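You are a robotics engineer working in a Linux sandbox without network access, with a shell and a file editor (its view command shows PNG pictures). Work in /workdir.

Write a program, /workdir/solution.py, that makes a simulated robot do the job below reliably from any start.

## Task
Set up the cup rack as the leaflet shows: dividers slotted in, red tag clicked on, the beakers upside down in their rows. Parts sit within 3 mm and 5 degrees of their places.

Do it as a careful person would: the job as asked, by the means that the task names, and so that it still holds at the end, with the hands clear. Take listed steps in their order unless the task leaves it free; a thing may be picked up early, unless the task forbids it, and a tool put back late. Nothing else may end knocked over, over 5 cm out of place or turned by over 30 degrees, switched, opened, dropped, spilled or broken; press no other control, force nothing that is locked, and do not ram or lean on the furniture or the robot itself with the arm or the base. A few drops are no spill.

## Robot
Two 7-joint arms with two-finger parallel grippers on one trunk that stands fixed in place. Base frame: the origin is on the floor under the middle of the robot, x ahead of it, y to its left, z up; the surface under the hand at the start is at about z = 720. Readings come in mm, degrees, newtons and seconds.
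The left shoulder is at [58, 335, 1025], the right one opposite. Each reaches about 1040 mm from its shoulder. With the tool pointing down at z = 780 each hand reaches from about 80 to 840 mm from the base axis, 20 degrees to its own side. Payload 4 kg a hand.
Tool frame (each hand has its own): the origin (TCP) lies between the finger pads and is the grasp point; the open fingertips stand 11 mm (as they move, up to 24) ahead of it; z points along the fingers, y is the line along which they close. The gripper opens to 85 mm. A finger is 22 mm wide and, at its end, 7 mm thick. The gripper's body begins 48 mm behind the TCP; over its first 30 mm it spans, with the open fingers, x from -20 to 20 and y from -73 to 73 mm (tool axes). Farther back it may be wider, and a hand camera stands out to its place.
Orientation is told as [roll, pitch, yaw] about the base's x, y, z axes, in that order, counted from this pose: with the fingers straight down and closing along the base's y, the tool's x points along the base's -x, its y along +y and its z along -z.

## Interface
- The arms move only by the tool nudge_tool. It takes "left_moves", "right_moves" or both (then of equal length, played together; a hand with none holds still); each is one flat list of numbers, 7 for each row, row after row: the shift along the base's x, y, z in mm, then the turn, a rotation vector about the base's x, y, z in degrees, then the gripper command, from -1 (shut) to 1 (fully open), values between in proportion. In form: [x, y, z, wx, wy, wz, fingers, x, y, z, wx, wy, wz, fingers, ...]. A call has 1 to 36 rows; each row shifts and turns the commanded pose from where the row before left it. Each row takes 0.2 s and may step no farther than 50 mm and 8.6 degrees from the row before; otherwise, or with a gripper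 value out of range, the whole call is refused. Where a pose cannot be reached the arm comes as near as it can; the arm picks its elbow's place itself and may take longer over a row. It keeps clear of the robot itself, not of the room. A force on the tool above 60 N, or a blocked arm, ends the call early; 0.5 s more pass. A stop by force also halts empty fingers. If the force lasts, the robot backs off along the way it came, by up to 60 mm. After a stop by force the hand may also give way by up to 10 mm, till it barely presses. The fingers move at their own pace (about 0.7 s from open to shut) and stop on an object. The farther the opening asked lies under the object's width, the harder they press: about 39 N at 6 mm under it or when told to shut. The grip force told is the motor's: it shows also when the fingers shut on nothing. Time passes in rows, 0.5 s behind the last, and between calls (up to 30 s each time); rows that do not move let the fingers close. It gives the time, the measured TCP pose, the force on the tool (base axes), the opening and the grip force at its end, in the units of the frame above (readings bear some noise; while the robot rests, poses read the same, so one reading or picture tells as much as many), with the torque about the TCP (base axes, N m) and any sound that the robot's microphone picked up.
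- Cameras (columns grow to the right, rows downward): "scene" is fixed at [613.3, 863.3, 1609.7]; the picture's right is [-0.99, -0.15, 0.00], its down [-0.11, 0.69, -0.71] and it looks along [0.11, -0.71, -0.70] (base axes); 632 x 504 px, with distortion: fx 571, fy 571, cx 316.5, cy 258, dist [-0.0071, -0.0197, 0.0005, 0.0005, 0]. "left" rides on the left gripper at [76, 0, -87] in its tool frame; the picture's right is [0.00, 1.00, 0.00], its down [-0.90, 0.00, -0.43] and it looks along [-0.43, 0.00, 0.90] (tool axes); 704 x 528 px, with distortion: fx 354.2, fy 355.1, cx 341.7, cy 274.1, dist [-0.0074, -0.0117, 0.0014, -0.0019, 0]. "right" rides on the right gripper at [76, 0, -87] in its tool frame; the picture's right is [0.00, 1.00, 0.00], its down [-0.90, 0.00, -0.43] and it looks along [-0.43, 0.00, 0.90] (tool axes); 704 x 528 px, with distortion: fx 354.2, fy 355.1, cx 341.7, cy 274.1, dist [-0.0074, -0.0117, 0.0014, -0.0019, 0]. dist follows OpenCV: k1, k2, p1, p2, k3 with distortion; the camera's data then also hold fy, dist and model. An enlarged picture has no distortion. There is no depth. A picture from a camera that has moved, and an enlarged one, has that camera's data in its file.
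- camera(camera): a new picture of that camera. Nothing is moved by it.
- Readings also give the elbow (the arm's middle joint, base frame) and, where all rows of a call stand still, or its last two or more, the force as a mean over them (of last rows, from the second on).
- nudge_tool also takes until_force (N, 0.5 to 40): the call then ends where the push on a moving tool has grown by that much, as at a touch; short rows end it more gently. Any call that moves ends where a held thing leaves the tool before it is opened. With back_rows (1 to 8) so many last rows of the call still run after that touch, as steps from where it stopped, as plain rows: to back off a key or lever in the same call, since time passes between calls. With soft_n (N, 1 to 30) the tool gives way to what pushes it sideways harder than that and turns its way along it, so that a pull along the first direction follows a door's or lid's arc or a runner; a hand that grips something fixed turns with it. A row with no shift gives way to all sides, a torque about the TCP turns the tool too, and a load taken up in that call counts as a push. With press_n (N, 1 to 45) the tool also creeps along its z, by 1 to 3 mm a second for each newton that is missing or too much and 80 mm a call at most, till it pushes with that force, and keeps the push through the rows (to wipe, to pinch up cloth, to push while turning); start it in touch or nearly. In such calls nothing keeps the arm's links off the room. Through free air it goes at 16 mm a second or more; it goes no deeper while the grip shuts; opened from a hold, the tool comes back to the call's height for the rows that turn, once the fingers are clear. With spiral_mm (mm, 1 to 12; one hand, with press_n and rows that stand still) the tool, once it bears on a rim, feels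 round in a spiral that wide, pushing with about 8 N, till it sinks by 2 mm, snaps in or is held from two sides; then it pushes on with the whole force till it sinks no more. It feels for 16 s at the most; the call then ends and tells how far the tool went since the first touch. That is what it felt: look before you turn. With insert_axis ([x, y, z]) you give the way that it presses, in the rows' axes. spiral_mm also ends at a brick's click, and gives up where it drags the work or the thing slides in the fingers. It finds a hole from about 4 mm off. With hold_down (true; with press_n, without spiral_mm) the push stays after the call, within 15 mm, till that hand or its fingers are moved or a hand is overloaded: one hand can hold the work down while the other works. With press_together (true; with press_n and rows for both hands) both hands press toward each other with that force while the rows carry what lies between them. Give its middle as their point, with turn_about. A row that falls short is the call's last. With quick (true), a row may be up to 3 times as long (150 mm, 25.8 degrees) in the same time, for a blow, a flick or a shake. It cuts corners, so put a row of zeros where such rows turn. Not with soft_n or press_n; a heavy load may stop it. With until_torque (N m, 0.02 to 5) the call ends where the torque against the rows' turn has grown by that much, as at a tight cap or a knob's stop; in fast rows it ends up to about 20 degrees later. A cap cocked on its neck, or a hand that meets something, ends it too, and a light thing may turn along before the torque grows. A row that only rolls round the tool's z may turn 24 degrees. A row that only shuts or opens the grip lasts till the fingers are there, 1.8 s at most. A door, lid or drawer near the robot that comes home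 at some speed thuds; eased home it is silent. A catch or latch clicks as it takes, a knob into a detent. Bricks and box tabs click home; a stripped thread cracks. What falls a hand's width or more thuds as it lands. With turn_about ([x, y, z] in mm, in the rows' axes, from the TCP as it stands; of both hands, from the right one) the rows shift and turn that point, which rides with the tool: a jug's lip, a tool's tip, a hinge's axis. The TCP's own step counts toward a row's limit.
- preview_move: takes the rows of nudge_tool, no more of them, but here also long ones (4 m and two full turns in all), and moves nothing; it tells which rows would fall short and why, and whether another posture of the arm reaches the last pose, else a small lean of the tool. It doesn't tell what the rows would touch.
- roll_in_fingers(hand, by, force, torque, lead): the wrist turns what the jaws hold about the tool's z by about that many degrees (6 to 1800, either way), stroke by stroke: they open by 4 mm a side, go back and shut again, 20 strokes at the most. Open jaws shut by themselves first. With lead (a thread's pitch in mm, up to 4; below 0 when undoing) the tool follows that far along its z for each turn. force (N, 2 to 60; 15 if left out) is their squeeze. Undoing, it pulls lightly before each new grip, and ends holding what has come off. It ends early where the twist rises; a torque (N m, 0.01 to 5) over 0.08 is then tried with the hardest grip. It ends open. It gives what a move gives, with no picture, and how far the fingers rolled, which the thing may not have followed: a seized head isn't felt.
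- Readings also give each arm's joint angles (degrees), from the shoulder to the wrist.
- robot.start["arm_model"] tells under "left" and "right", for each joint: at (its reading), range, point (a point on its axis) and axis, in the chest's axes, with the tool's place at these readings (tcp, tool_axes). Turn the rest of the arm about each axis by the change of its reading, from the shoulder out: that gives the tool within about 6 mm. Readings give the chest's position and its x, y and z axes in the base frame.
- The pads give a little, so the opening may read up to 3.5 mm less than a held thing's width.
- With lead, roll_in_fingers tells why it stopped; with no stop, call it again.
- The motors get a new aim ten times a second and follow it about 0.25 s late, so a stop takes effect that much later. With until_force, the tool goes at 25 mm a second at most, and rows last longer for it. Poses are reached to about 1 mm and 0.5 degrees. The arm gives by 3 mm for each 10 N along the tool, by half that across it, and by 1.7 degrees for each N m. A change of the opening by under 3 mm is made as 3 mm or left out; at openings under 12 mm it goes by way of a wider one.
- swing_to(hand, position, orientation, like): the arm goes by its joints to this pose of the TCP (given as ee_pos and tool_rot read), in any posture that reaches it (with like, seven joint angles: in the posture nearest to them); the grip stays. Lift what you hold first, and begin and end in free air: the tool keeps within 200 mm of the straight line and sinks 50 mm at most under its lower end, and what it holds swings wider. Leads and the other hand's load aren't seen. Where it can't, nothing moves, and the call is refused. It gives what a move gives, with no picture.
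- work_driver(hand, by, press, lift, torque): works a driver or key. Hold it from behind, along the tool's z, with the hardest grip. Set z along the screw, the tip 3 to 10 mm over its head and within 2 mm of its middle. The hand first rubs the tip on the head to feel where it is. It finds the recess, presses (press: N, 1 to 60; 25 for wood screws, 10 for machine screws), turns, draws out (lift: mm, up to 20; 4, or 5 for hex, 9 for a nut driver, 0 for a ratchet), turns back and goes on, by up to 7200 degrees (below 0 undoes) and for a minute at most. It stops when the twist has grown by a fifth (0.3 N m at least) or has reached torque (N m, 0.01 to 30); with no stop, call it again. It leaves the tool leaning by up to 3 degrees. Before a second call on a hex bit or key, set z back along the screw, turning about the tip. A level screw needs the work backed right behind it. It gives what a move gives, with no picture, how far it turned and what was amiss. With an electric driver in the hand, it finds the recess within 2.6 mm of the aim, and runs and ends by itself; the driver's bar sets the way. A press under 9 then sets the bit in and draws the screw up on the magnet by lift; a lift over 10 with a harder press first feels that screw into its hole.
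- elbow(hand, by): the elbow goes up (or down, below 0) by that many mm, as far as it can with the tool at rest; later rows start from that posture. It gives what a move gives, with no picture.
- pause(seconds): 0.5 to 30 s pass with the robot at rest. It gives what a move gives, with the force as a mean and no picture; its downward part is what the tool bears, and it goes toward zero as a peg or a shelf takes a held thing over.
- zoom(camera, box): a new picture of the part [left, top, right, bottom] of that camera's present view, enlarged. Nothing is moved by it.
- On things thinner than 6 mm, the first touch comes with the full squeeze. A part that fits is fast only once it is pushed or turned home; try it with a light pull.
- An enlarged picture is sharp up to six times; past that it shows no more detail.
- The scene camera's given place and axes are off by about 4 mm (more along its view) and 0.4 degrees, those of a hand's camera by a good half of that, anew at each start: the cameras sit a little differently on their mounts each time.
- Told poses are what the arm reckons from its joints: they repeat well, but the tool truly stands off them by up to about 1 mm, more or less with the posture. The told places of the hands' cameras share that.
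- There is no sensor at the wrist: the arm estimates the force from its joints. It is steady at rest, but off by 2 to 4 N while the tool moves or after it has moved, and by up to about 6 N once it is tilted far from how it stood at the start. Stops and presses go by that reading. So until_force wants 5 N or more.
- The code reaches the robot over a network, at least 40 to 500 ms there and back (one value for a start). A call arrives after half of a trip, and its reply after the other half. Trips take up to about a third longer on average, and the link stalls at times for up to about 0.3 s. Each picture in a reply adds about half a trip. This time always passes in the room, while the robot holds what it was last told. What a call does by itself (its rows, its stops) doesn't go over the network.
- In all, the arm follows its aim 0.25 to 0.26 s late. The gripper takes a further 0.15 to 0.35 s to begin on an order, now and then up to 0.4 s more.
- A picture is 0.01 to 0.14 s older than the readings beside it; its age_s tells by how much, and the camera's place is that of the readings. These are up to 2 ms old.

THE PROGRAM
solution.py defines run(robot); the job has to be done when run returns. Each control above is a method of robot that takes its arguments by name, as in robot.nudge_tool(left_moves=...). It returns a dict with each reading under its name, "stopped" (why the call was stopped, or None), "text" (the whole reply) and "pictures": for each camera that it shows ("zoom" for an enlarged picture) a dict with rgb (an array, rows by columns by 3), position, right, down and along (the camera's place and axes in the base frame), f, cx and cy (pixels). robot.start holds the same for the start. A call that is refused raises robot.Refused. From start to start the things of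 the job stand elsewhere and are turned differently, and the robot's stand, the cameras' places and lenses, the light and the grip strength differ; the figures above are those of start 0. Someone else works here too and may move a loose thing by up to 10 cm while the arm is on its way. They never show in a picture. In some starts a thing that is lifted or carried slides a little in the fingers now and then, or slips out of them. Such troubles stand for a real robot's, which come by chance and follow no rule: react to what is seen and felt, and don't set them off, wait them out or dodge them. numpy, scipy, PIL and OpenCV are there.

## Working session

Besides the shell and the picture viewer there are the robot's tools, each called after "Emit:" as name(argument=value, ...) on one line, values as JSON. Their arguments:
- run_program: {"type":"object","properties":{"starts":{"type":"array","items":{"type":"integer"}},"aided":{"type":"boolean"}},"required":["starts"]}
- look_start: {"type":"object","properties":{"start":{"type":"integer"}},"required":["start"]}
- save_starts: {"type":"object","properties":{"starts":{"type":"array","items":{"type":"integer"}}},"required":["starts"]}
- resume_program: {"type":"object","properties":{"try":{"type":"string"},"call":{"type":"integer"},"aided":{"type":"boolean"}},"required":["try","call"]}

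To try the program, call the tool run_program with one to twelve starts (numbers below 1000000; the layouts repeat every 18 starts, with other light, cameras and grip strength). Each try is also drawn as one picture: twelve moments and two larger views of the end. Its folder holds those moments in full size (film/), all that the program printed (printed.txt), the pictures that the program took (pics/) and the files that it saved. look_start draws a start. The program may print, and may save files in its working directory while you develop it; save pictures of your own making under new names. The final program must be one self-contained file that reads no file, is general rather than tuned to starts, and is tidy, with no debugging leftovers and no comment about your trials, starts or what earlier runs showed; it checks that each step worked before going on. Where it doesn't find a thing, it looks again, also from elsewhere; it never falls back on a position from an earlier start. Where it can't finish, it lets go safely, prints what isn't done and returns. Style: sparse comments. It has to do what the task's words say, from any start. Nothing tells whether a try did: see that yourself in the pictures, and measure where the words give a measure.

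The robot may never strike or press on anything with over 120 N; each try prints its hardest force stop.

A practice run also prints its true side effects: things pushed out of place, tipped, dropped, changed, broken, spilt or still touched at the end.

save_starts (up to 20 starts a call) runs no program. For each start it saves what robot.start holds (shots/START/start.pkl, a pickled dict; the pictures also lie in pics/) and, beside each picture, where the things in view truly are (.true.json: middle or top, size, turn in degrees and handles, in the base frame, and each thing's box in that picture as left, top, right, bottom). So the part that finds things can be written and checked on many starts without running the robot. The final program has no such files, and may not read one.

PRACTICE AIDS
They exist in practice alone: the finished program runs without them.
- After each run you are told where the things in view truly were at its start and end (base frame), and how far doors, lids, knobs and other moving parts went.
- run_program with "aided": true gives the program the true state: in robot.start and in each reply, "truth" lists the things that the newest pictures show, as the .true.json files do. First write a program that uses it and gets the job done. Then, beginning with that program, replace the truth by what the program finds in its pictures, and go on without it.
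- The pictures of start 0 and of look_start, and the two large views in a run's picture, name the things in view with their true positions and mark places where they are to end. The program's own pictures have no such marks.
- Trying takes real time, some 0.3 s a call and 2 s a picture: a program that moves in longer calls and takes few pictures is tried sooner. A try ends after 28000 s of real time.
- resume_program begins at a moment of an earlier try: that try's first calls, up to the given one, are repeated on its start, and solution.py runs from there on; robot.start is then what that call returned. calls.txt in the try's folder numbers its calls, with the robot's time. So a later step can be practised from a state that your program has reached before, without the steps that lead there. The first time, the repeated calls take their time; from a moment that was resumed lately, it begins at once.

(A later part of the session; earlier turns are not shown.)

```bash
cd /workdir && cat dev/src/e_plan.py dev/src/f_body.py
```

```text
# ---------------------------------------------------------------- planning

HIGH = TABLE + 100
REACH = 728.0
ELBOW_ROOM = 45.0 * (np.arange(len(BEAD_RADII)) < 8)


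def circles(middles, radii):
    return (np.asarray(middles)[:, None, :2] + np.reshape(radii, (-1, 1, 1)) * ring(12)[:, :2]).reshape(-1, 2)


class World:
    """What is known of the things on the table, and the room that the arms may use."""

    def __init__(self, arms):
        self.rack, self.trays, self.clips = None, {}, []
        self.loose, self.seats, self.tried = [], list(seats()), []
        self.room = ConvexHull(np.vstack([circles(a.now[0], BEAD_RADII - 15) for a in arms]))
        self.admit([a.shoulder for a in arms])

    def admit(self, places):
        """Walls aren't seen, so the arms keep to where they stood and to the things' surroundings."""
        self.room = ConvexHull(np.vstack([self.room.points[self.room.vertices], circles(places, 125)]))

    def outside(self, points):
        return (points[..., :2] @ self.room.equations[:, :2].T + self.room.equations[:, 2]).max(-1)

    def seated(self):
        return [Part(s.kind, self.rack @ s.pose) for s in self.seats if s.filled]

    def parts(self, without=None):
        return [p.solid() for p in self.loose + self.seated() if p is not without]

    def solids(self, without=None):
        solids = [block(np.eye(4), (-2000, 2000), (-2000, 2000), (0, TABLE))] + self.clips + self.parts(without)
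        solids += [s for tray in self.trays.values() for s in tray_solids(tray)]
        return solids + ([] if self.rack is None else rack_solids(self.rack))

    def afield(self, place):
        """How far the place is from the rack and the trays."""
        floors = [Solid(pose, np.r_[TRAY_HALF, 200]) for pose in self.trays.values()]
        return clearance(place, floors + [Solid(self.rack, np.r_[RACK_HALF, 200])])

    def settled(self, part):
        """A part as it was seen, put level and onto the ground where it nearly lies so."""
        if part.kind == "tag" and part.pose[2, 1] < 0:
            part = replace(part, pose=part.pose @ frame(turn=180 * Z))
        axis = abs(part.pose[2, :3]).argmax()
        up = part.pose[:3, axis] * np.sign(part.pose[2, axis])
        ground = part.place[2] - depths(part.place, -Z[None], self.solids())[0]
        level = placed_at(frame(turn=np.degrees(np.cross(up, Z))) @ part.pose, part.place)
        drop = part.place[2] - part.half[axis] - ground
        if abs(part.outskirts(level) - part.outskirts()).max() < 2.7 and -9 < drop < 4:
            regular = axis == 1 if part.kind == "tag" else level[2, 2] > 0.9
            return Part(part.kind, raised(level, -drop), not regular)
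        return replace(part, pose=raised(part.pose, max(0.0, ground - part.outskirts()[:, 2].min()) * (ground < TABLE + 10)))


@functools.cache
def hand_skin(opening):
    return np.vstack([s.skin(4 if s.half[0] < 16 else 6) for s in hand_solids(np.eye(4), opening)])


def hand_gap(pose, opening, solids):
    points = apply(pose, hand_skin(round(opening)))
    points = points[points[:, 2] < HIGH + 20]
    near = [s for s in solids if len(points) and s.distance(points[::17]).min() < 25]
    return clearance(points, near).min() if near else 20.0


def lifted(pose, hanging=0.0):
    """The pose, raised till the hand and what hangs from it can pass over everything."""
    box = grid((-40, 102), (-75, 75), (-180, -82))
    lowest = apply(pose, np.vstack([box, grid((-12, 12), (-56, 56), [25])]))[:, 2].min()
    return raised(pose, max(0.0, HIGH + hanging - lowest))


@dataclass(eq=False)
class Way:
    """Poses for an arm to pass; planning adds how it gets to the first and the space that it sweeps."""
    arm: Arm
    poses: list
    cost: float = 0.0
    about: object = None
    lead: list = None
    posture: np.ndarray = None
    beads: np.ndarray = None


def in_reach(arm, poses):
    poses = np.asarray(poses)
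    span = np.linalg.norm(poses[:, :3, 3] - WRIST * poses[:, :3, 2] - arm.shoulder, axis=1)
    return span.max() < REACH and span.min() > 280


def clear_of(arm, pose, hanging):
    """The lifted pose, drawn in where the arm would be stretched."""
    pose = lifted(pose, hanging)
    wrist = apply(pose, -WRIST * Z) - arm.shoulder
    spare = np.sqrt(max((REACH - 6) ** 2 - wrist[2] ** 2, 0)) - np.linalg.norm(wrist[:2])
    return frame(min(spare, 0) * unit(wrist * [1, 1, 0])) @ pose


def relaxed(arm, place):
    """An easy pose near the place, with the wrist unwound."""
    away = (np.asarray(place) - arm.shoulder) * [1, 1, 0]
    spot = arm.shoulder + unit(away) * np.clip(np.linalg.norm(away), 420, 640)
    return tool_pose((*spot[:2], np.clip(place[2], HIGH + 80, 1000)), heading(away), 15)


def rests(arm, other):
    """Poses with the hand drawn back, the more to its own side the better."""
    poses = [tool_pose(arm.shoulder * [1, 1, 0] + apply(frame(turn=angle * Z), (radius, 0, z)), angle, 10)
             for angle in range(-70, 71, 10) for radius, z in ((370, 920), (450, 980), (350, 1150))]
    return [Way(arm, [pose], 4 - np.linalg.norm(pose[:2, 3] - other.shoulder[:2]) / 300) for pose in poses]


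def track_costs(world, arm, tracks, obstacle):
    """What each run of joint angles costs (infinite where it isn't safe), and its beads."""
    beads = arm.beads(tracks.reshape(-1, 7)).reshape(*tracks.shape[:2], -1, 3)
    steps = abs(np.diff(tracks, axis=1)).max(-1)
    slack, bend = arm.slack(tracks).min(1), tracks[:, 1:, 3].min(1)
    gaps = clearance(beads, TRUNK) - BEAD_RADII
    stray = (world.outside(beads) + BEAD_RADII + ELBOW_ROOM).max(2)
    stray = stray.max(1) - np.maximum(stray[:, 0], 10)
    low = beads[..., 2] - BEAD_RADII < HIGH - 15
    low[..., 8:14] = False
    if low.any():
        gaps[low] = np.minimum(gaps[low], clearance(beads[low], world.solids()) - np.broadcast_to(BEAD_RADII, low.shape)[low])
    gap = gaps[:, 1:].min((1, 2))
    near = bead_gaps(beads.reshape(-1, *beads.shape[2:]), obstacle).reshape(len(tracks), -1).min(1)
    elbow, wrist = (beads[:, -1, i] - arm.shoulder for i in (3, 7))
    swivel = abs((elbow * unit(np.cross(wrist, Z))).sum(1))
    cost = (0.01 * steps.sum(1) + 0.1 * np.maximum(25 - slack, 0) + 0.05 * np.maximum(25 - gap, 0) + 0.004 * swivel +
            0.05 * np.maximum(steps.max(1) - 20, 0) + 0.4 * np.maximum(stray, 0) + 0.06 * np.maximum(35 - bend, 0))
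    safe = (slack > min(4, arm.slack(arm.joints) - 1)) & (gap > np.minimum(0, gaps[:, 0].min(1) - 2))
    return np.where(safe & (steps.max(1) < 45) & (stray < 40), cost, np.inf), near, beads


def plan(world, ways, arms, firm=False, spare=None, swings=True):
    """The cheapest way that its arm can follow, or None.

    The other arm bars the way if `firm`; otherwise it can be moved aside. The way has to end clear of `spare`.
    """
    ways = sorted((w for w in ways if in_reach(w.arm, w.poses)), key=lambda w: w.cost)
    best = Way(None, [], np.inf)
    for swing, arm in itertools.product((False, True)[:1 + swings], arms):
        own = [w for w in ways if w.arm is arm]
        other = arms[arm is arms[0]]
        for batch in (own[i:i + 30] for i in range(0, min(len(own), 30 if swing else 150), 30)):
            if batch[0].cost + 6 * swing + 1 > best.cost:
                break
            tried, tracks, reached = (swung if swing else led)(arm, batch)
            if not tried:
                continue
            costs, near, beads = track_costs(world, arm, tracks, other.now)
            costs += [w.cost + 6 * swing for w in tried] + np.where(near > min(25, bead_gaps(arm.now, other.now).min() - 2), 0, np.inf if firm else 1.5)
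            if spare is not None:
                costs[bead_gaps(beads[:, -1], spare).min(1) < 40] = np.inf
            k = np.argmin(np.where(reached, costs, np.inf))
            if reached[k] and costs[k] < best.cost:
                best = replace(tried[k], cost=costs[k], beads=beads[k])
    return best if best.arm else None


def led(arm, ways):
    """Each way with straight runs to its start: direct, and through a relaxed pose."""
    up, tried = clear_of(arm, arm.aim, arm.hanging), []
    for way in ways:
        over = clear_of(arm, way.poses[0], arm.hanging)
        via = relaxed(arm, (up[:3, 3] + over[:3, 3]) / 2)
        tried += [replace(way, lead=[up, up, over]), replace(way, lead=[up, via, over])]
    return tried, *arm.trace(np.tile(arm.joints, (len(tried), 1)), np.array([[arm.aim, *w.lead, *w.poses] for w in tried]))


def ease(world, arm, other, paths):
    """What it costs the arm to get to each of the paths and along it."""
    _, tracks, reached = led(arm, [Way(arm, path) for path in paths])
    return np.where(reached, track_costs(world, arm, tracks, other.now)[0], np.inf).reshape(-1, 2).min(1)


def swung(arm, ways):
    """Each way with a swing into each of the postures at its start."""
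    up, *overs = (clear_of(arm, pose, arm.hanging + 50) for pose in [arm.aim] + [w.poses[0] for w in ways])
    postures, valid = arm.postures(np.array(overs))
    valid &= arm.slack(postures) > 10
    tried = [replace(ways[i], lead=[up, overs[i]], posture=postures[i, j]) for i, j in zip(*np.nonzero(valid))]
    if not tried:
        return [], None, None
    tracks, reached = arm.trace(postures[valid], np.array([[w.lead[1], *w.poses] for w in tried]))
    swings = np.linspace(arm.solve(arm.joints[None], up[None], 6)[0], tracks[:, 0], 12, axis=1)
    tips = arm.chain(swings.reshape(-1, 7))[0][:, 2, 3].reshape(len(tried), -1)
    return tried, np.concatenate([swings, tracks], 1), reached & (tips.min(1) > HIGH + 25 + arm.hanging)


def eye_pose(target, towards, slant, distance, above=0.0):
    """The tool's pose from which its camera sees the target, `above` degrees over the picture's middle."""
    pose = tool_pose(np.zeros(3), towards, slant + CAMERA_LEAN - above)
    sight = tool_pose(np.zeros(3), towards, slant)[:3, 2]
    return placed_at(pose, target - distance * sight - apply(pose, CAMERA))


def aimed(eye, target, towards):
    """The tool's pose with its camera at the eye, heading `towards` and tilted to have the target in good view."""
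    x, y, z = local(frame(eye, towards * Z), target)
    roll = np.degrees(np.arctan2(y, np.hypot(x, z)))
    tilt = np.degrees(np.arctan2(x, -z)) + CAMERA_LEAN
    tilt += np.clip(25 - tilt, -18, 8)
    pose = tool_pose(np.zeros(3), towards, tilt) @ frame(turn=(roll - np.clip(roll, -25, 25)) * X)
    return placed_at(pose, eye - apply(pose, CAMERA))


# ---------------------------------------------------------------- moving and looking

FREE, LADEN, SLOW = (45, 8), (25, 6), (5, 2)
JOINT_STEP = 8.0


class Trouble(Exception):
    """A step did not work."""


class Refusal(Trouble):
    """The robot turned a call down."""


def heard(reply):
    return " ".join(line for line in reply["text"].splitlines() if line.startswith("heard"))


class Body:
    """The robot's arms and cameras."""

    def __init__(self, robot):
        self.robot = robot
        self.arms = [Arm(side, robot.start) for side in SIDES]
        self.world = World(self.arms)

    def other(self, arm):
        return self.arms[arm is self.arms[0]]

    def call(self, name, **arguments):
        try:
            reply = getattr(self.robot, name)(**arguments)
        except self.robot.Refused as refusal:
            raise Refusal(f"{name} was refused: {refusal}") from None
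        for arm in self.arms:
            arm.read(reply)
        self.clock = reply.get("clock", 0); self.calls = getattr(self, 'calls', 0) + 1  #DBG
        return reply

    def move(self, arm, poses, pace=FREE, opening=None, **options):
        """Straight runs through the poses; gives the last reply."""
        arm.opening = arm.opening if opening is None else opening
        grip, rows = float(np.clip(2 * arm.opening / FULL_OPENING - 1, -1, 1)), []
        track = arm.joints[None, None]
        for before, pose in zip([arm.aim, *poses], poses):
            shift, turn = step_between(before, pose)
            count = max(np.linalg.norm(shift) / pace[0], np.linalg.norm(turn) / pace[1])
            # A joint that can't keep up would make the elbow swing out.
            track, _ = arm.trace(track[:, -1], np.array([[before, pose]]))
            steps = abs(np.diff(track[0], axis=0))
            count = int(np.ceil(np.clip(steps.max() * len(steps) / JOINT_STEP, count, 4 * count) - 1e-3))
            rows += [[*map(float, np.r_[shift, turn] / count), grip]] * count if count else []
        rows = rows or [[0.0] * 6 + [grip]]
        for i in range(0, len(rows), 36):
            reply = self.call("nudge_tool", **{f"{arm.side}_moves": sum(rows[i:i + 36], [])}, **options)
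            if reply["stopped"]:
                break
        shift, turn = apart(poses[-1], arm.pose)  #DBG
        log(f"  #{self.calls} {self.clock:.1f} move {arm.side} {len(rows)} rows to", poses[-1][:3, 3], "off", arm.pose[:3, 3] - poses[-1][:3, 3], f"{turn:.2f}", "w", arm.width, "F", arm.force, "q", arm.joints.round(), options or "", reply["stopped"] or "", sounds(reply))  #DBG
        cut_short = reply["stopped"] or "out of reach" in reply["text"] or "press_n" in options
        arm.aim = arm.pose if cut_short else poses[-1]
        return reply

    def reach(self, arm, poses, pace=FREE, opening=None, **options):
        """A move that has to arrive."""
        reply = self.move(arm, poses, pace, opening, **options)
        shift, turn = apart(arm.aim, arm.pose)
        if (shift > 3.5 or turn > 1.5) and np.linalg.norm(arm.force) < 8:
            # A press leaves the commanded pose beyond the measured one.
            arm.aim = arm.pose
            reply = self.move(arm, poses[-1:], SLOW, **options)
        shift, turn = apart(poses[-1], arm.pose)
        if reply["stopped"] or shift > 6 or turn > 3:
            raise Trouble(f"the {arm.side} hand did not arrive ({reply['stopped'] or 'out of reach'})")

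    def settle(self, arm, pose):
        """Takes out what the hand is off to the side of the pose."""
        miss = (pose[:3, 3] - arm.pose[:3, 3]) * [1, 1, 0]
        if 0.6 < np.linalg.norm(miss) < 3.5:
            self.move(arm, [frame(0.75 * miss) @ arm.aim], SLOW)

    def approach(self, ways, opening=None):
        """Brings an arm to the start of the best way, after the other has made room; None if no way is open."""
        way = plan(self.world, ways, self.arms)
        if way and bead_gaps(self.other(way.arm).now, way.beads).min() < 25:
            other = self.other(way.arm)
            if not self.rest(other, way.beads):
                for arm in (other, way.arm, other):
                    self.rest(arm)
                way = plan(self.world, ways, self.arms, firm=True)
        try:
            return way and self.enter(way, opening)
        except Refusal:
            way = plan(self.world, ways, self.arms, firm=True, swings=False)
            return way and self.enter(way, opening)

    def enter(self, way, opening=None):
        arm = way.arm
        pace = LADEN if arm.hanging else FREE
        if way.posture is None:
            self.reach(arm, [*way.lead, way.poses[0]], pace, opening)
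            return way
        up, over = way.lead
        self.reach(arm, [up], pace, opening)
        turn = Rotation.from_matrix(over[:3, :3] @ TOOL_DOWN).as_euler("xyz", degrees=True)
        reply = self.call("swing_to", hand=arm.side, position=over[:3, 3].tolist(), orientation=turn.tolist(), like=way.posture.tolist())
        log("  swung", arm.side, way.posture.round(), arm.joints.round(), [l for l in reply["text"].splitlines() if not l.startswith(("left_", "right_", "chest"))])  #DBG
        arm.aim = arm.pose
        if apart(over, arm.pose)[0] > 10:
            raise Trouble(f"the {arm.side} arm did not swing through")
        self.reach(arm, [way.poses[0]], pace)
        return way

    def rest(self, arm, spare=None):
        """Draws the hand back, clear of the space `spare`; None if it can't."""
        way = plan(self.world, rests(arm, self.other(arm)), self.arms, firm=True, spare=spare)
        return way and self.enter(way)

    def view(self, arm, points=None):
        """A picture from the arm's camera, enlarged to the points if there are any."""
        shift = arm.pose[:3, :3] @ arm.camera_error
        screens = jaw_solids(arm.pose, arm.width) + self.other(arm).solids()
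        if points is None:
            return keep(self, View(self.call("camera", camera=arm.side)["pictures"][arm.side], shift, screens))  #DBG
            return View(self.call("camera", camera=arm.side)["pictures"][arm.side], shift, screens)
        pixels = arm.lens.project(local(arm.pose, np.asarray(points) - shift))
        size = np.clip((np.ptp(pixels, axis=0) / arm.lens.size).max(), 1 / 6, 1) * arm.lens.size
        corner = np.clip((pixels.min(0) + pixels.max(0) - size) / 2, 0, arm.lens.size - size)
        box = [int(v) for v in np.r_[corner, corner + size]]
        return keep(self, View(self.call("zoom", camera=arm.side, box=box)["pictures"]["zoom"], shift, screens))  #DBG
        return View(self.call("zoom", camera=arm.side, box=box)["pictures"]["zoom"], shift, screens)

    def calibrate(self, arm, picture):
        view = View(picture)
        error = camera_error(view, arm.pose, arm.width)
        if error is not None:
            arm.camera_errors.append(error)
            arm.camera_error = np.median(arm.camera_errors, axis=0)
        log("  camera error", arm.side, error, arm.camera_error)  #DBG
        view.shift(inverse(arm.pose))
        arm.lens = view

    def look_down(self, place, distance=370.0):
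        """A view of the place from above, by the hand that gets there best; None if neither does."""
        ways = [Way(arm, [eye_pose(place, heading(place - arm.shoulder) + turn, slant, distance, 11)],
                    slant / 4 + abs(turn) / 60 + np.linalg.norm(place - arm.shoulder) / 40)
                for arm in self.arms for turn in (-30, 0, 30) for slant in (0, 10, 20, 30) if not arm.hanging]
        way = self.approach(ways, FULL_OPENING)
        return way and self.view(way.arm)
```

```bash
cd /workdir && cat dev/src/g_survey.py
```

```text
# ---------------------------------------------------------------- taking stock

DIVIDER_TOP, BEAKER_TOP = TABLE + TRAY_FLOOR + 42, TABLE + TRAY_FLOOR + 74


def densest(view, layer, z):
    """The places within reach where a colour is densest, the best first."""
    image, points = view.flat(layer, frame((500, 0, z)), (500, 1100), 4)
    density = ndimage.gaussian_filter(image * (np.linalg.norm(points[..., :2], axis=-1) < 1050), 18)
    peaks = (density == ndimage.maximum_filter(density, 50)) & (density > 0.04)
    return list(points[peaks][np.argsort(-density[peaks])][:2])


class Survey(Body):
    """Finds the things and keeps the world up to date."""

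    def __init__(self, robot):
        super().__init__(robot)
        self.stores, self.hints = {}, {kind: [] for kind in HALF}

    def loose(self, kinds):
        return [p for p in self.world.loose if p.kind in kinds]

    def missing(self, kinds):
        return sum(s.kind in kinds and not s.filled for s in self.world.seats) - len(self.loose(kinds))

    def in_rack(self, place):
        return self.world.rack is not None and (abs(local(self.world.rack, place)[:2]) < RACK_HALF).all()

    def scene(self):
        return View(self.call("camera", camera="scene")["pictures"]["scene"])

    def overviews(self):
        """Wide views, each from somewhere else."""
        yield self.scene()
        for arm in self.arms:
            self.rest(arm)
        yield self.scene()
        for arm, angle in itertools.product(self.arms, (0, -45, 45)):
            place = arm.shoulder + apply(frame(turn=angle * Z), (430, 0, 60))
            if self.world.outside(place) < -110 and self.approach([Way(arm, [tool_pose(place, angle, 45)])], FULL_OPENING):
                yield self.view(arm)

    def note_tag(self, view):
        self.hints["tag"] = Evidence(view, "tag", self.world).places() + self.hints["tag"]

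    def note(self, place, kinds):
        """Looks at a place and takes over the parts of these kinds that stand there."""
        world, view = self.world, self.look_down(place)
        if view is None:
            return
        found = find_beakers(view, BEAKER_TOP) if kinds == ROWS else find_dividers(view, DIVIDER_TOP)
        found = [p for p in found if all(np.linalg.norm(p.place - s.place) > 12 for s in world.seated() if s.kind == p.kind)]
        for old in self.loose(kinds):
            top = apply(old.pose, grid((-old.half[0] - 15, old.half[0] + 15), (-30, 30), [old.half[2]]))
            gone = view.shows(top).all() and not coloured(view, old)
            if old.stray or gone or any(np.linalg.norm(old.place - new.place) < old.half[1] + 15 for new in found):
                world.loose.remove(old)
        world.loose += found
        if found:
            world.admit(np.vstack([apply(p.pose, grid((-1, 1), [0], [0]) * max(0, p.half[0] - 40)) for p in found]))
        if found and world.rack is None:
            self.note_tray(view, kinds)
            self.note_tag(view)
        log("noted", [(p.kind, *p.place.round().astype(int).tolist()) for p in found])  #DBG

    def note_tray(self, view, kinds):
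        """The tray lies about centred under its parts."""
        parts = self.loose(kinds)
        middle, size, yaw = cv2.minAreaRect(np.vstack([p.outskirts()[:, :2] for p in parts]).astype(np.float32))
        guess = frame((*middle, TABLE), (yaw + 90 * (size[1] > size[0])) * Z)
        pose, share = fit_from_afar(lambda at: fit_tray(view, at, [p.solid() for p in parts]), guess, (25, 25, 0, 0, 0, 4), 0.6)
        log("  tray", show(guess), show(pose), share)  #DBG
        if share > 0.5:
            self.world.trays[kinds] = pose

    def find_store(self, kinds, layer, z):
        """Finds the beakers or the dividers by their colour and then one by one."""
        for overview in self.overviews():
            self.note_tag(overview)
            for place in densest(overview, layer, z):
                self.world.admit([place * [0.9, 0.9, 1]])
                self.note(place, kinds)
                if self.loose(kinds):
                    self.stores[kinds] = np.array([*np.mean([p.place for p in self.loose(kinds)], axis=0)[:2], z])
                    return self.restock(kinds)
        raise Trouble(f"the {'beakers' if kinds == ROWS else 'dividers'} were not found")

    def restock(self, kinds):
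        """Looks over their tray from one place after another while some are missing."""
        for shift in ((0, 0), (-90, 0), (0, 120), (90, 0), (0, -90)):
            place = self.stores[kinds] + [*shift, 0]
            if self.missing(kinds) > 0 and self.world.outside(place) < 0:
                self.note(place, kinds)

    def locate_rack(self, near):
        for shift in ((0, 0), (-80, 0), (0, 120), (0, -120), (80, 0)):
            view = self.look_down(near + [*shift, 0])
            pose = view and find_rack(view)
            log("rack", pose is not None and show(pose))  #DBG
            if pose is not None:
                self.world.rack = pose
                self.note_tag(view)
                return self.world.admit(apply(pose, grid((-100, 100), (-100, 80), [0])))
        raise Trouble("the rack was not found")

    def take_stock(self):
        for arm in self.arms:
            self.calibrate(arm, self.robot.start["pictures"][arm.side])
        self.find_store(ROWS, "is green", BEAKER_TOP - 30)
        self.find_store(DIVIDERS, "is blue", DIVIDER_TOP - 10)
        self.locate_rack((self.stores[ROWS] + self.stores[DIVIDERS]) / 2)

    def close_look(self, points, eyes):
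        """An enlarged, slanting view of the points, from a side that is open and away from these eyes."""
        place, size = points.mean(0), np.ptp(points, axis=0).max()
        ways = []
        for arm in self.arms:
            solids = self.world.solids() + self.other(arm).solids()
            for azimuth, slant in itertools.product(range(0, 360, 30), (15, 30, 45)):
                sight = tool_pose(place, azimuth, slant)[:3, 2]
                eye = place + sight / sight[2] * (TABLE + 250 + 0.2 * size - place[2])
                novelty = min([np.linalg.norm(unit(eye - place) - unit(e - place)) for e in eyes], default=0)
                cost = 8 * hidden(eye, points + 2 * Z, solids).mean() - 7 * min(novelty, 0.9) + slant / 60
                for turn in (-45, 0, 45):
                    pose = lifted(aimed(eye, place, heading(place - arm.shoulder) + turn))
                    ways.append(Way(arm, [pose], cost + abs(turn) / 45 + 8 * hidden(eye, points, jaw_solids(pose, FULL_OPENING)).mean()))
        way = self.approach(ways, FULL_OPENING)
        return way and self.view(way.arm, place + (points - place) * (1 + 60 / size))

    def study(self, kind, place):
        """The part of this kind's colour that lies near the place in any way; None if there is none."""
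        kinds = DIVIDERS if kind in DIVIDERS else (kind,)
        search, screens = Silhouettes(self.world, kinds[0], place), self.world.solids()[1:]
        points = place + grid((-1, 0, 1), (-1, 0, 1), (0, 1)) * [*[0.8 * max(HALF[kind]) + 20] * 2, 90 if kind in ROWS else 30]
        turns = [frame(turn=90 * k * Y) for k in range(4)] if kind == "tag" else [np.eye(4), FLIP]
        share = 0.0
        for look in range(4):
            view = self.close_look(points, [v.eye for v in search.views])
            if view is None:
                break
            search.add(view)
            guesses, votes = zip(*map(search.best, kinds))
            covers = [vote * HALF[k][0] * (1 if self.missing([k]) > 0 else 0.9) for k, vote in zip(kinds, votes)]
            part = guesses[np.argmax(covers)]
            log("  study", part.kind, show(part.pose), "votes", np.round(votes, 2).tolist(), np.array(covers), "eye", view.eye)  #DBG
            if max(votes) < 0.12:
                return None
            points = part.solid().skin(part.half.max() / 2)
            if look:
                verdicts = sorted((judge(search.views, replace(part, pose=part.pose @ turn), screens) for turn in turns), key=lambda v: -v[2])
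                part, share, sign = verdicts[0]
                log("    ", show(part.pose), [f"{v[1]:.2f} {v[2]:.1f}" for v in verdicts])  #DBG
                clear = share > 0.7 and sign > verdicts[1][2] + 1.3 and sum(cover > 0.9 * max(covers) for cover in covers) == 1
                if clear and (look > 1 or not self.world.settled(part).stray):
                    break
        return self.world.settled(part) if share > 0.45 else None

    def sightings(self, kind):
        """Where something of this kind's colour was last seen, and then where it is seen anew."""
        world = self.world
        yield from [p for p in self.hints[kind] if world.afield(p) < 150][:1]
        spots = list(apply(world.rack, [(0, -60, 0), (-200, -40, 0), (200, -40, 0), (0, 120, 0), (-330, 0, 0), (330, 0, 0)]))
        spots = sorted((p for p in spots if world.outside(p) < 0), key=lambda p: np.linalg.norm(p - (self.hints[kind] + spots)[0]))
        for view in itertools.chain(map(self.look_down, spots), self.overviews()):
            yield from [p for p in Evidence(view, kind, world).places() if world.afield(p) < 150][:2] if view else []

    def find(self, kind):
        """Searches for a missing part; None if it isn't found."""
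        for place in self.sightings(kind):
            part = self.study(kind, place)
            if part:
                log("found", part.kind, show(part.pose), "stray" * part.stray, "mouth", heading(-part.pose[:3, 2]))  #DBG
                self.world.admit([part.place])
                self.world.loose.append(part)
                self.hints[kind] = [part.place]
                return part
        return None
```

```bash
cd /workdir && cat dev/src/h_grasp.py
```

```text
# ---------------------------------------------------------------- grips

@dataclass(eq=False)
class Hold:
    """The tool's pose in a part's frame, the part's width there, and how much wider the fingers come."""
    pose: np.ndarray
    width: float
    cost: float
    spare: float = 11.0

    @property
    def opening(self):
        return max(20.0, self.width + self.spare)

    @property
    def squeeze(self):
        return max(0.0, self.width - 10)


def pinch(tip, towards, tilt, width):
    """The tool's pose with the middle of its fingertips at `tip` when it is open by this width."""
    return tool_pose(tip, towards, tilt) @ frame(-fingertip(width) * Z)


def holds(kind):
    """The holds with which a part can be put into its seat."""
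    if kind in ROWS:
        return [Hold(pinch(16 * Z, towards, tilt, 47), 47, tilt / 30) for towards, tilt in grid(range(0, 360, 15), (12, 22, 32))]
    if kind in DIVIDERS:
        choices = grid((1, -1), (15, 25, 35, 45, 53), (0, PITCH / 2, PITCH) if kind == "long" else (0, PITCH), (14, 9))
        return [Hold(pinch((-end * offset, 0, 21 - depth), 90 - 90 * end, tilt, 3), 3, tilt / 25 + offset ** 2 / 2000 + (14 - depth) / 5)
                for end, tilt, offset, depth in choices]
    found = []
    for side, tilt in grid((1, -1), (28, 35, 42, 50)):
        tip = (0, 11 * np.cos(np.radians(tilt)) - 7, 11 * np.sin(np.radians(tilt)) - 4.5)
        found.append(Hold(frame(turn=-90 * X) @ pinch(tip, 90 * side, side * tilt, 30), 30, abs(tilt - 42) / 10, 9))
    return found


def tightness(pose, opening, solids):
    gap = hand_gap(pose, opening, solids)
    return np.inf if gap < 1.2 else 4 / gap


def alone(pose, hold, neighbours):
    """Whether the fingers shut without catching a neighbour."""
    return all(hand_gap(pose, width, neighbours) > 0.8 for width in (hold.width, (hold.width + hold.opening) / 2))


def backed(tool, by):
    """The tool drawn back along its pads, as nearly upwards as they allow."""
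    _, y, z = tool[:3, :3].T
    return frame(by * unit(Z - y[2] * y - abs(y[2]) * z)) @ tool


def closings(part):
    """Lines in a part's frame along which fingers that come from above can close on it."""
    up = part.pose[2, :3]
    if part.kind in ROWS:
        lines = list(ring(12)[:6]) if abs(up[2]) > 0.87 else [unit(np.cross(Z, up))]
    elif part.kind in DIVIDERS:
        level = unit(np.cross(X, up))
        lines = [Y, Z] + [level] * bool(0.8 < abs(level[2]) < 0.995)
    else:
        lines = [X, Y, Z]
    return [line for line in lines if abs(line @ up) < 0.85]


def any_holds(part, solids, neighbours, depths=(3, 6, 10, 14, 20), tilts=range(-45, 46, 15)):
    """Holds for a part that lies anyhow: the best place for each direction of the tool and depth of its grip."""
    body, up, solids = part.solid(np.eye(4)), part.pose[2, :3], solids + [part.solid()]
    skin, middle = body.skin(2), -12 * Z * (part.kind in ROWS)
    for line in closings(part):
        flanks = [skin[body.distance(skin + 3 * k * line) > 2.9] for k in (-1, 1)]
        for y, tilt in itertools.product((line, -line), tilts):
            z, axes = unit(up @ y * y - up), frame(middle)
            axes[:3, :3] = np.c_[np.cross(y, z), y, z] @ frame(turn=tilt * Y)[:3, :3]
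            sides = [local(axes, flank) for flank in flanks]
            span = np.vstack(sides)[:, 0]
            for depth in depths:
                options = []
                for slide in np.linspace(span.min() + 4, span.max() - 4, 7):
                    pads = [side[abs(side[:, 0] - slide) < 9] for side in sides]
                    if not all(map(len, pads)):
                        continue
                    tip = max(pad[:, 2].min() for pad in pads) + depth
                    held = np.vstack([pad[pad[:, 2] < tip] for pad in pads])
                    width = np.ptp(held[:, 1])
                    pose = axes @ frame((slide, held[:, 1].min() + width / 2, tip - fingertip(width)))
                    cost = abs(tilt) / 25 + 6 / depth + (held.mean(0)[[0, 2]] ** 2).sum() / (6 * part.half.max() + 200)
                    for hold in (Hold(pose, width, cost, 13), Hold(pose, width, cost + 0.5, 6)):
                        tool = part.pose @ pose
                        tight = tightness(tool, hold.opening, solids)
                        if tight < np.inf and tightness(backed(tool, 20), hold.opening, solids) < np.inf and alone(tool, hold, neighbours):
                            options.append((hold.cost + tight, hold))
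                            break
                if options:
                    yield min(options, key=lambda option: option[0])[1]


def alike(kind):
    """Turns after which a part looks the same."""
    return [frame(turn=angle * Z) for angle in range(0, 360, 15 if kind in ROWS else 180)]


def between(a, b, share=0.5, long_way=False):
    shift, turn = step_between(a, b)
    if long_way:
        turn = turn - 360 * unit(turn)
    return placed_at(frame(turn=share * turn) @ a, a[:3, 3] + share * shift)


def overhang(part, hold):
    """How far the part may hang below the fingers."""
    return np.linalg.norm(corners(part.kind) - hold.pose[:3, 3], axis=1).max() - 20 if part.stray else 2 * part.half[2]


def aloft(arm, part, pose, hold):
    """The tool's pose when it holds the part high enough over `pose` to cross the rack's rim."""
    tool = raised(pose @ hold.pose, TABLE + RACK_RIM + 12 - (pose[2, 3] - part.half[2]))
    return clear_of(arm, tool, 0) if part.kind == "tag" else tool


def almost_there(part, goal):
    return np.linalg.norm(part.place - goal[:3, 3]) < 8 and part.pose[:3, 2] @ goal[:3, 2] > 0.99 and not part.stray


def hold_costs(world, part):
    """A function that tells what it costs an arm to have the part at a pose in a hold."""
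    solids, known = world.solids(part), {}

    def cost_at(arm, pose, hold):
        tool = pose @ hold.pose
        facing = unit(tool[:2, 0]) @ unit(tool[:2, 3] - arm.shoulder[:2]) if part.kind in ROWS and pose[2, 2] > 0.99 else 1.0
        if facing < 0.6 or not in_reach(arm, [tool, raised(tool, 50)]):
            return np.inf
        key = tool.round(2).tobytes()
        if key not in known:
            known[key] = tightness(tool, hold.opening, solids) if not part.stray or alone(tool, hold, world.parts(part)) else np.inf
        return known[key] + 3 * (1 - facing)

    return cost_at


def transfers(world, arms, part, goals, choices):
    """Ways that bring the part to one of the goals: over it, at it, aloft, halfway, over the goal, at the goal."""
    cost_at, ways, spans = hold_costs(world, part), [], [np.linalg.norm(part.place - arm.shoulder) for arm in arms]
    for (arm, span), hold in itertools.product(zip(arms, spans), choices):
        grasp = part.pose @ hold.pose
        cost = hold.cost + cost_at(arm, part.pose, hold) + (span - min(spans)) / 60
        cost += 3 * sum(np.dot(apart(grasp, failed), (1, 0.5)) < 9 for failed in world.tried)
        for extra, goal in goals if cost < np.inf else []:
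            total = cost + extra + cost_at(arm, goal, hold)
            if total == np.inf:
                continue
            up, over = aloft(arm, part, part.pose, hold), aloft(arm, part, goal, hold)
            if part.stray:
                up, halfway = (clear_of(arm, pose @ hold.pose, overhang(part, hold)) for pose in (part.pose, goal))
                routes = [(up, halfway, up if goal is part.pose else over)]
            elif almost_there(part, goal):
                routes = [(raised(grasp, 7), raised(grasp, 7), raised(goal @ hold.pose, 7))]
            else:
                halfways = [between(up, over, long_way=long) for long in (False, True)[:1 + (apart(up, over)[1] > 120)]]
                routes = [(up, lifted(halfway) if part.kind == "tag" else halfway, over) for halfway in halfways]
            start = clear_of(arm, backed(grasp, 40), 0)
            ways += [Way(arm, [start, grasp, *route, goal @ hold.pose], total, (part, goal, hold)) for route in routes]
    return ways


def headroom(world, part, hold, poses):
    """How much higher than these poses the part has to be carried to pass everything."""
    solids = world.solids(part)
    points = np.vstack([apply(inverse(hold.pose), part.solid(np.eye(4)).skin(7)), hand_skin(round(hold.width))[::5]])
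    swept = np.vstack([apply(between(a, b, t), points) for a, b in zip(poses, poses[1:]) for t in np.linspace(0, 1, 12)])
    swept = swept[swept[:, 2] < HIGH]
    return next((rise for rise in (0, 10, 20) if not len(swept) or clearance(swept + rise * Z, solids).min() > 7), 30)


def takings(world, giver, taker, part, goals):
    """Holds with their costs: those with which the taker can put the part in, then those for handing it back."""
    cost_at, choices = hold_costs(world, replace(part, stray=False)), holds(part.kind)
    pairs = sorted(((h.cost + cost_at(taker, goal, h), goal, h) for h in choices for goal in goals), key=lambda pair: pair[0])
    pairs, best = [pair for pair in pairs[:120] if pair[0] < np.inf], {}
    for (cost, goal, hold), effort in zip(pairs, ease(world, taker, giver, [[g @ h.pose] for _, g, h in pairs]) if pairs else []):
        best[hold] = min(cost + effort, best.get(hold, np.inf))
    yield [(cost, hold) for hold, cost in best.items() if cost < np.inf]
    yield [(h.cost, replace(h, pose=FLIP @ h.pose, width=2 * part.half[1])) for h in choices]


def meeting(world, giver, taker, part, hold, goals, rng):
    """The pose in the air at which a part is best handed over, the taker's hold, and the pose from which it looks."""
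    giving = hand_solids(hold.pose, hold.opening)
    places = [between(world.rack, frame((450, 0, TABLE)), share)[:3, 3] for share in (0.25, 0.6, 1.0)]
    # A hand's camera would see a divider edge on if it came straight.
    asides = [frame(turn=angle * X) @ frame(-130 * Z) for angle in ((-30, 30) if part.kind in DIVIDERS else [0])]
    for choices in takings(world, giver, taker, part, goals):
        options = []
        for cost, taking in choices:
            hand = apply(taking.pose, hand_skin(round(taking.opening + 12)))
            if clearance(np.vstack([hand, hand - 30 * taking.pose[:3, 2]])[::3], giving).min() < 9:
                continue
            across = unit(taking.pose[:3, 2] - hold.pose[:3, 2])
            ahead = unit(taking.pose[:3, 2] + hold.pose[:3, 2] + 0.05 * np.cross(across, hold.pose[:3, 0] + hold.pose[:3, 1]))
            for place, pitch, yaw in itertools.product(places, range(0, 91, 30), (-30, 0, 30)):
                wanted = frame(turn=(yaw + heading(place)) * Z) @ frame(turn=-pitch * Y)
                pose = frame(place)
                pose[:3, :3] = Rotation.align_vectors([wanted[:3, 1] * np.sign(giver.shoulder[1]), -wanted[:3, 2]], [across, ahead])[0].as_matrix()
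                pose = lifted(pose @ hold.pose, giver.hanging) @ inverse(hold.pose)
                for aside in asides:
                    path = [pose @ taking.pose @ aside, pose @ taking.pose]
                    if in_reach(giver, [pose @ hold.pose]) and in_reach(taker, path):
                        options.append((cost + abs(pitch - 30) / 60 + abs(yaw) / 60, pose, taking, path))
        options = sorted(options, key=lambda option: option[0] + 2.5 * rng.random())[:250]
        if options:
            costs, poses, _, paths = zip(*options)
            costs = costs + ease(world, giver, taker, [[pose @ hold.pose] for pose in poses]) + ease(world, taker, giver, paths)
            if costs.min() < np.inf:
                _, pose, taking, path = options[costs.argmin()]
                return pose, taking, path[0]
    raise Trouble("it can't be handed over")


def slides(world, part):
    """For each direction, the shift along the ground after which a part can well be gripped."""
    solids, core = world.solids(part), replace(part.solid(), half=np.maximum(part.half - 4, 0.01)).skin(5)
    room = min(clearance(core, solids).min(), 1) - 1.2
    for way in ring(8) @ frame(turn=heading(part.pose[:3, part.half.argmax()]) * Z)[:3, :3].T:
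        shifts = []
        for far in range(20, 181, 20):
            moved = replace(part, pose=frame(far * way) @ part.pose)
            swept = np.vstack([core + (far - back) * way for back in range(0, 20, 4)])
            if len(shifts) == 2 or world.afield(moved.place) > max(35, world.afield(part.place)) or clearance(swept, solids).min() < room:
                break
            if any(tightness(moved.pose @ h.pose, h.opening + 8, solids) < 2.5 for h in any_holds(moved, solids, world.parts(part), (3, 10), [0])):
                shifts.append(far * way)
        yield from shifts[-1:]


def drags(world, arms, part):
    """Ways that draw a part into the open by its top, with the fingers shut."""
    solids, skin, ways = world.solids(part), part.solid().skin(4), []
    for shift in slides(world, part):
        # Drawn towards the robot it stays clear of what stands behind.
        effort = (1.5 * np.linalg.norm(shift) + shift @ unit(part.place * [1, 1, 0])) / 40
        for ahead, towards, tilt in itertools.product((0, 0.4), range(0, 360, 45), (0, 20)):
            spot = part.place + ahead * np.ptp(skin @ unit(shift)) / 2 * unit(shift)
            near = skin[np.linalg.norm((skin - spot)[:, :2], axis=1) < 10]
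            touch = pinch((*spot[:2], near[:, 2].max(initial=TABLE) + 11 * np.sin(np.radians(tilt))), towards, tilt, 0)
            cost = max(tightness(frame(share * shift) @ touch, 0, solids) for share in (0, 0.5, 1)) + tilt / 20 - ahead
            if len(near) and cost < np.inf:
                ways += [Way(arm, [clear_of(arm, raised(touch, 40), 0), touch, frame(shift) @ touch], cost + effort) for arm in arms]
    return ways
```

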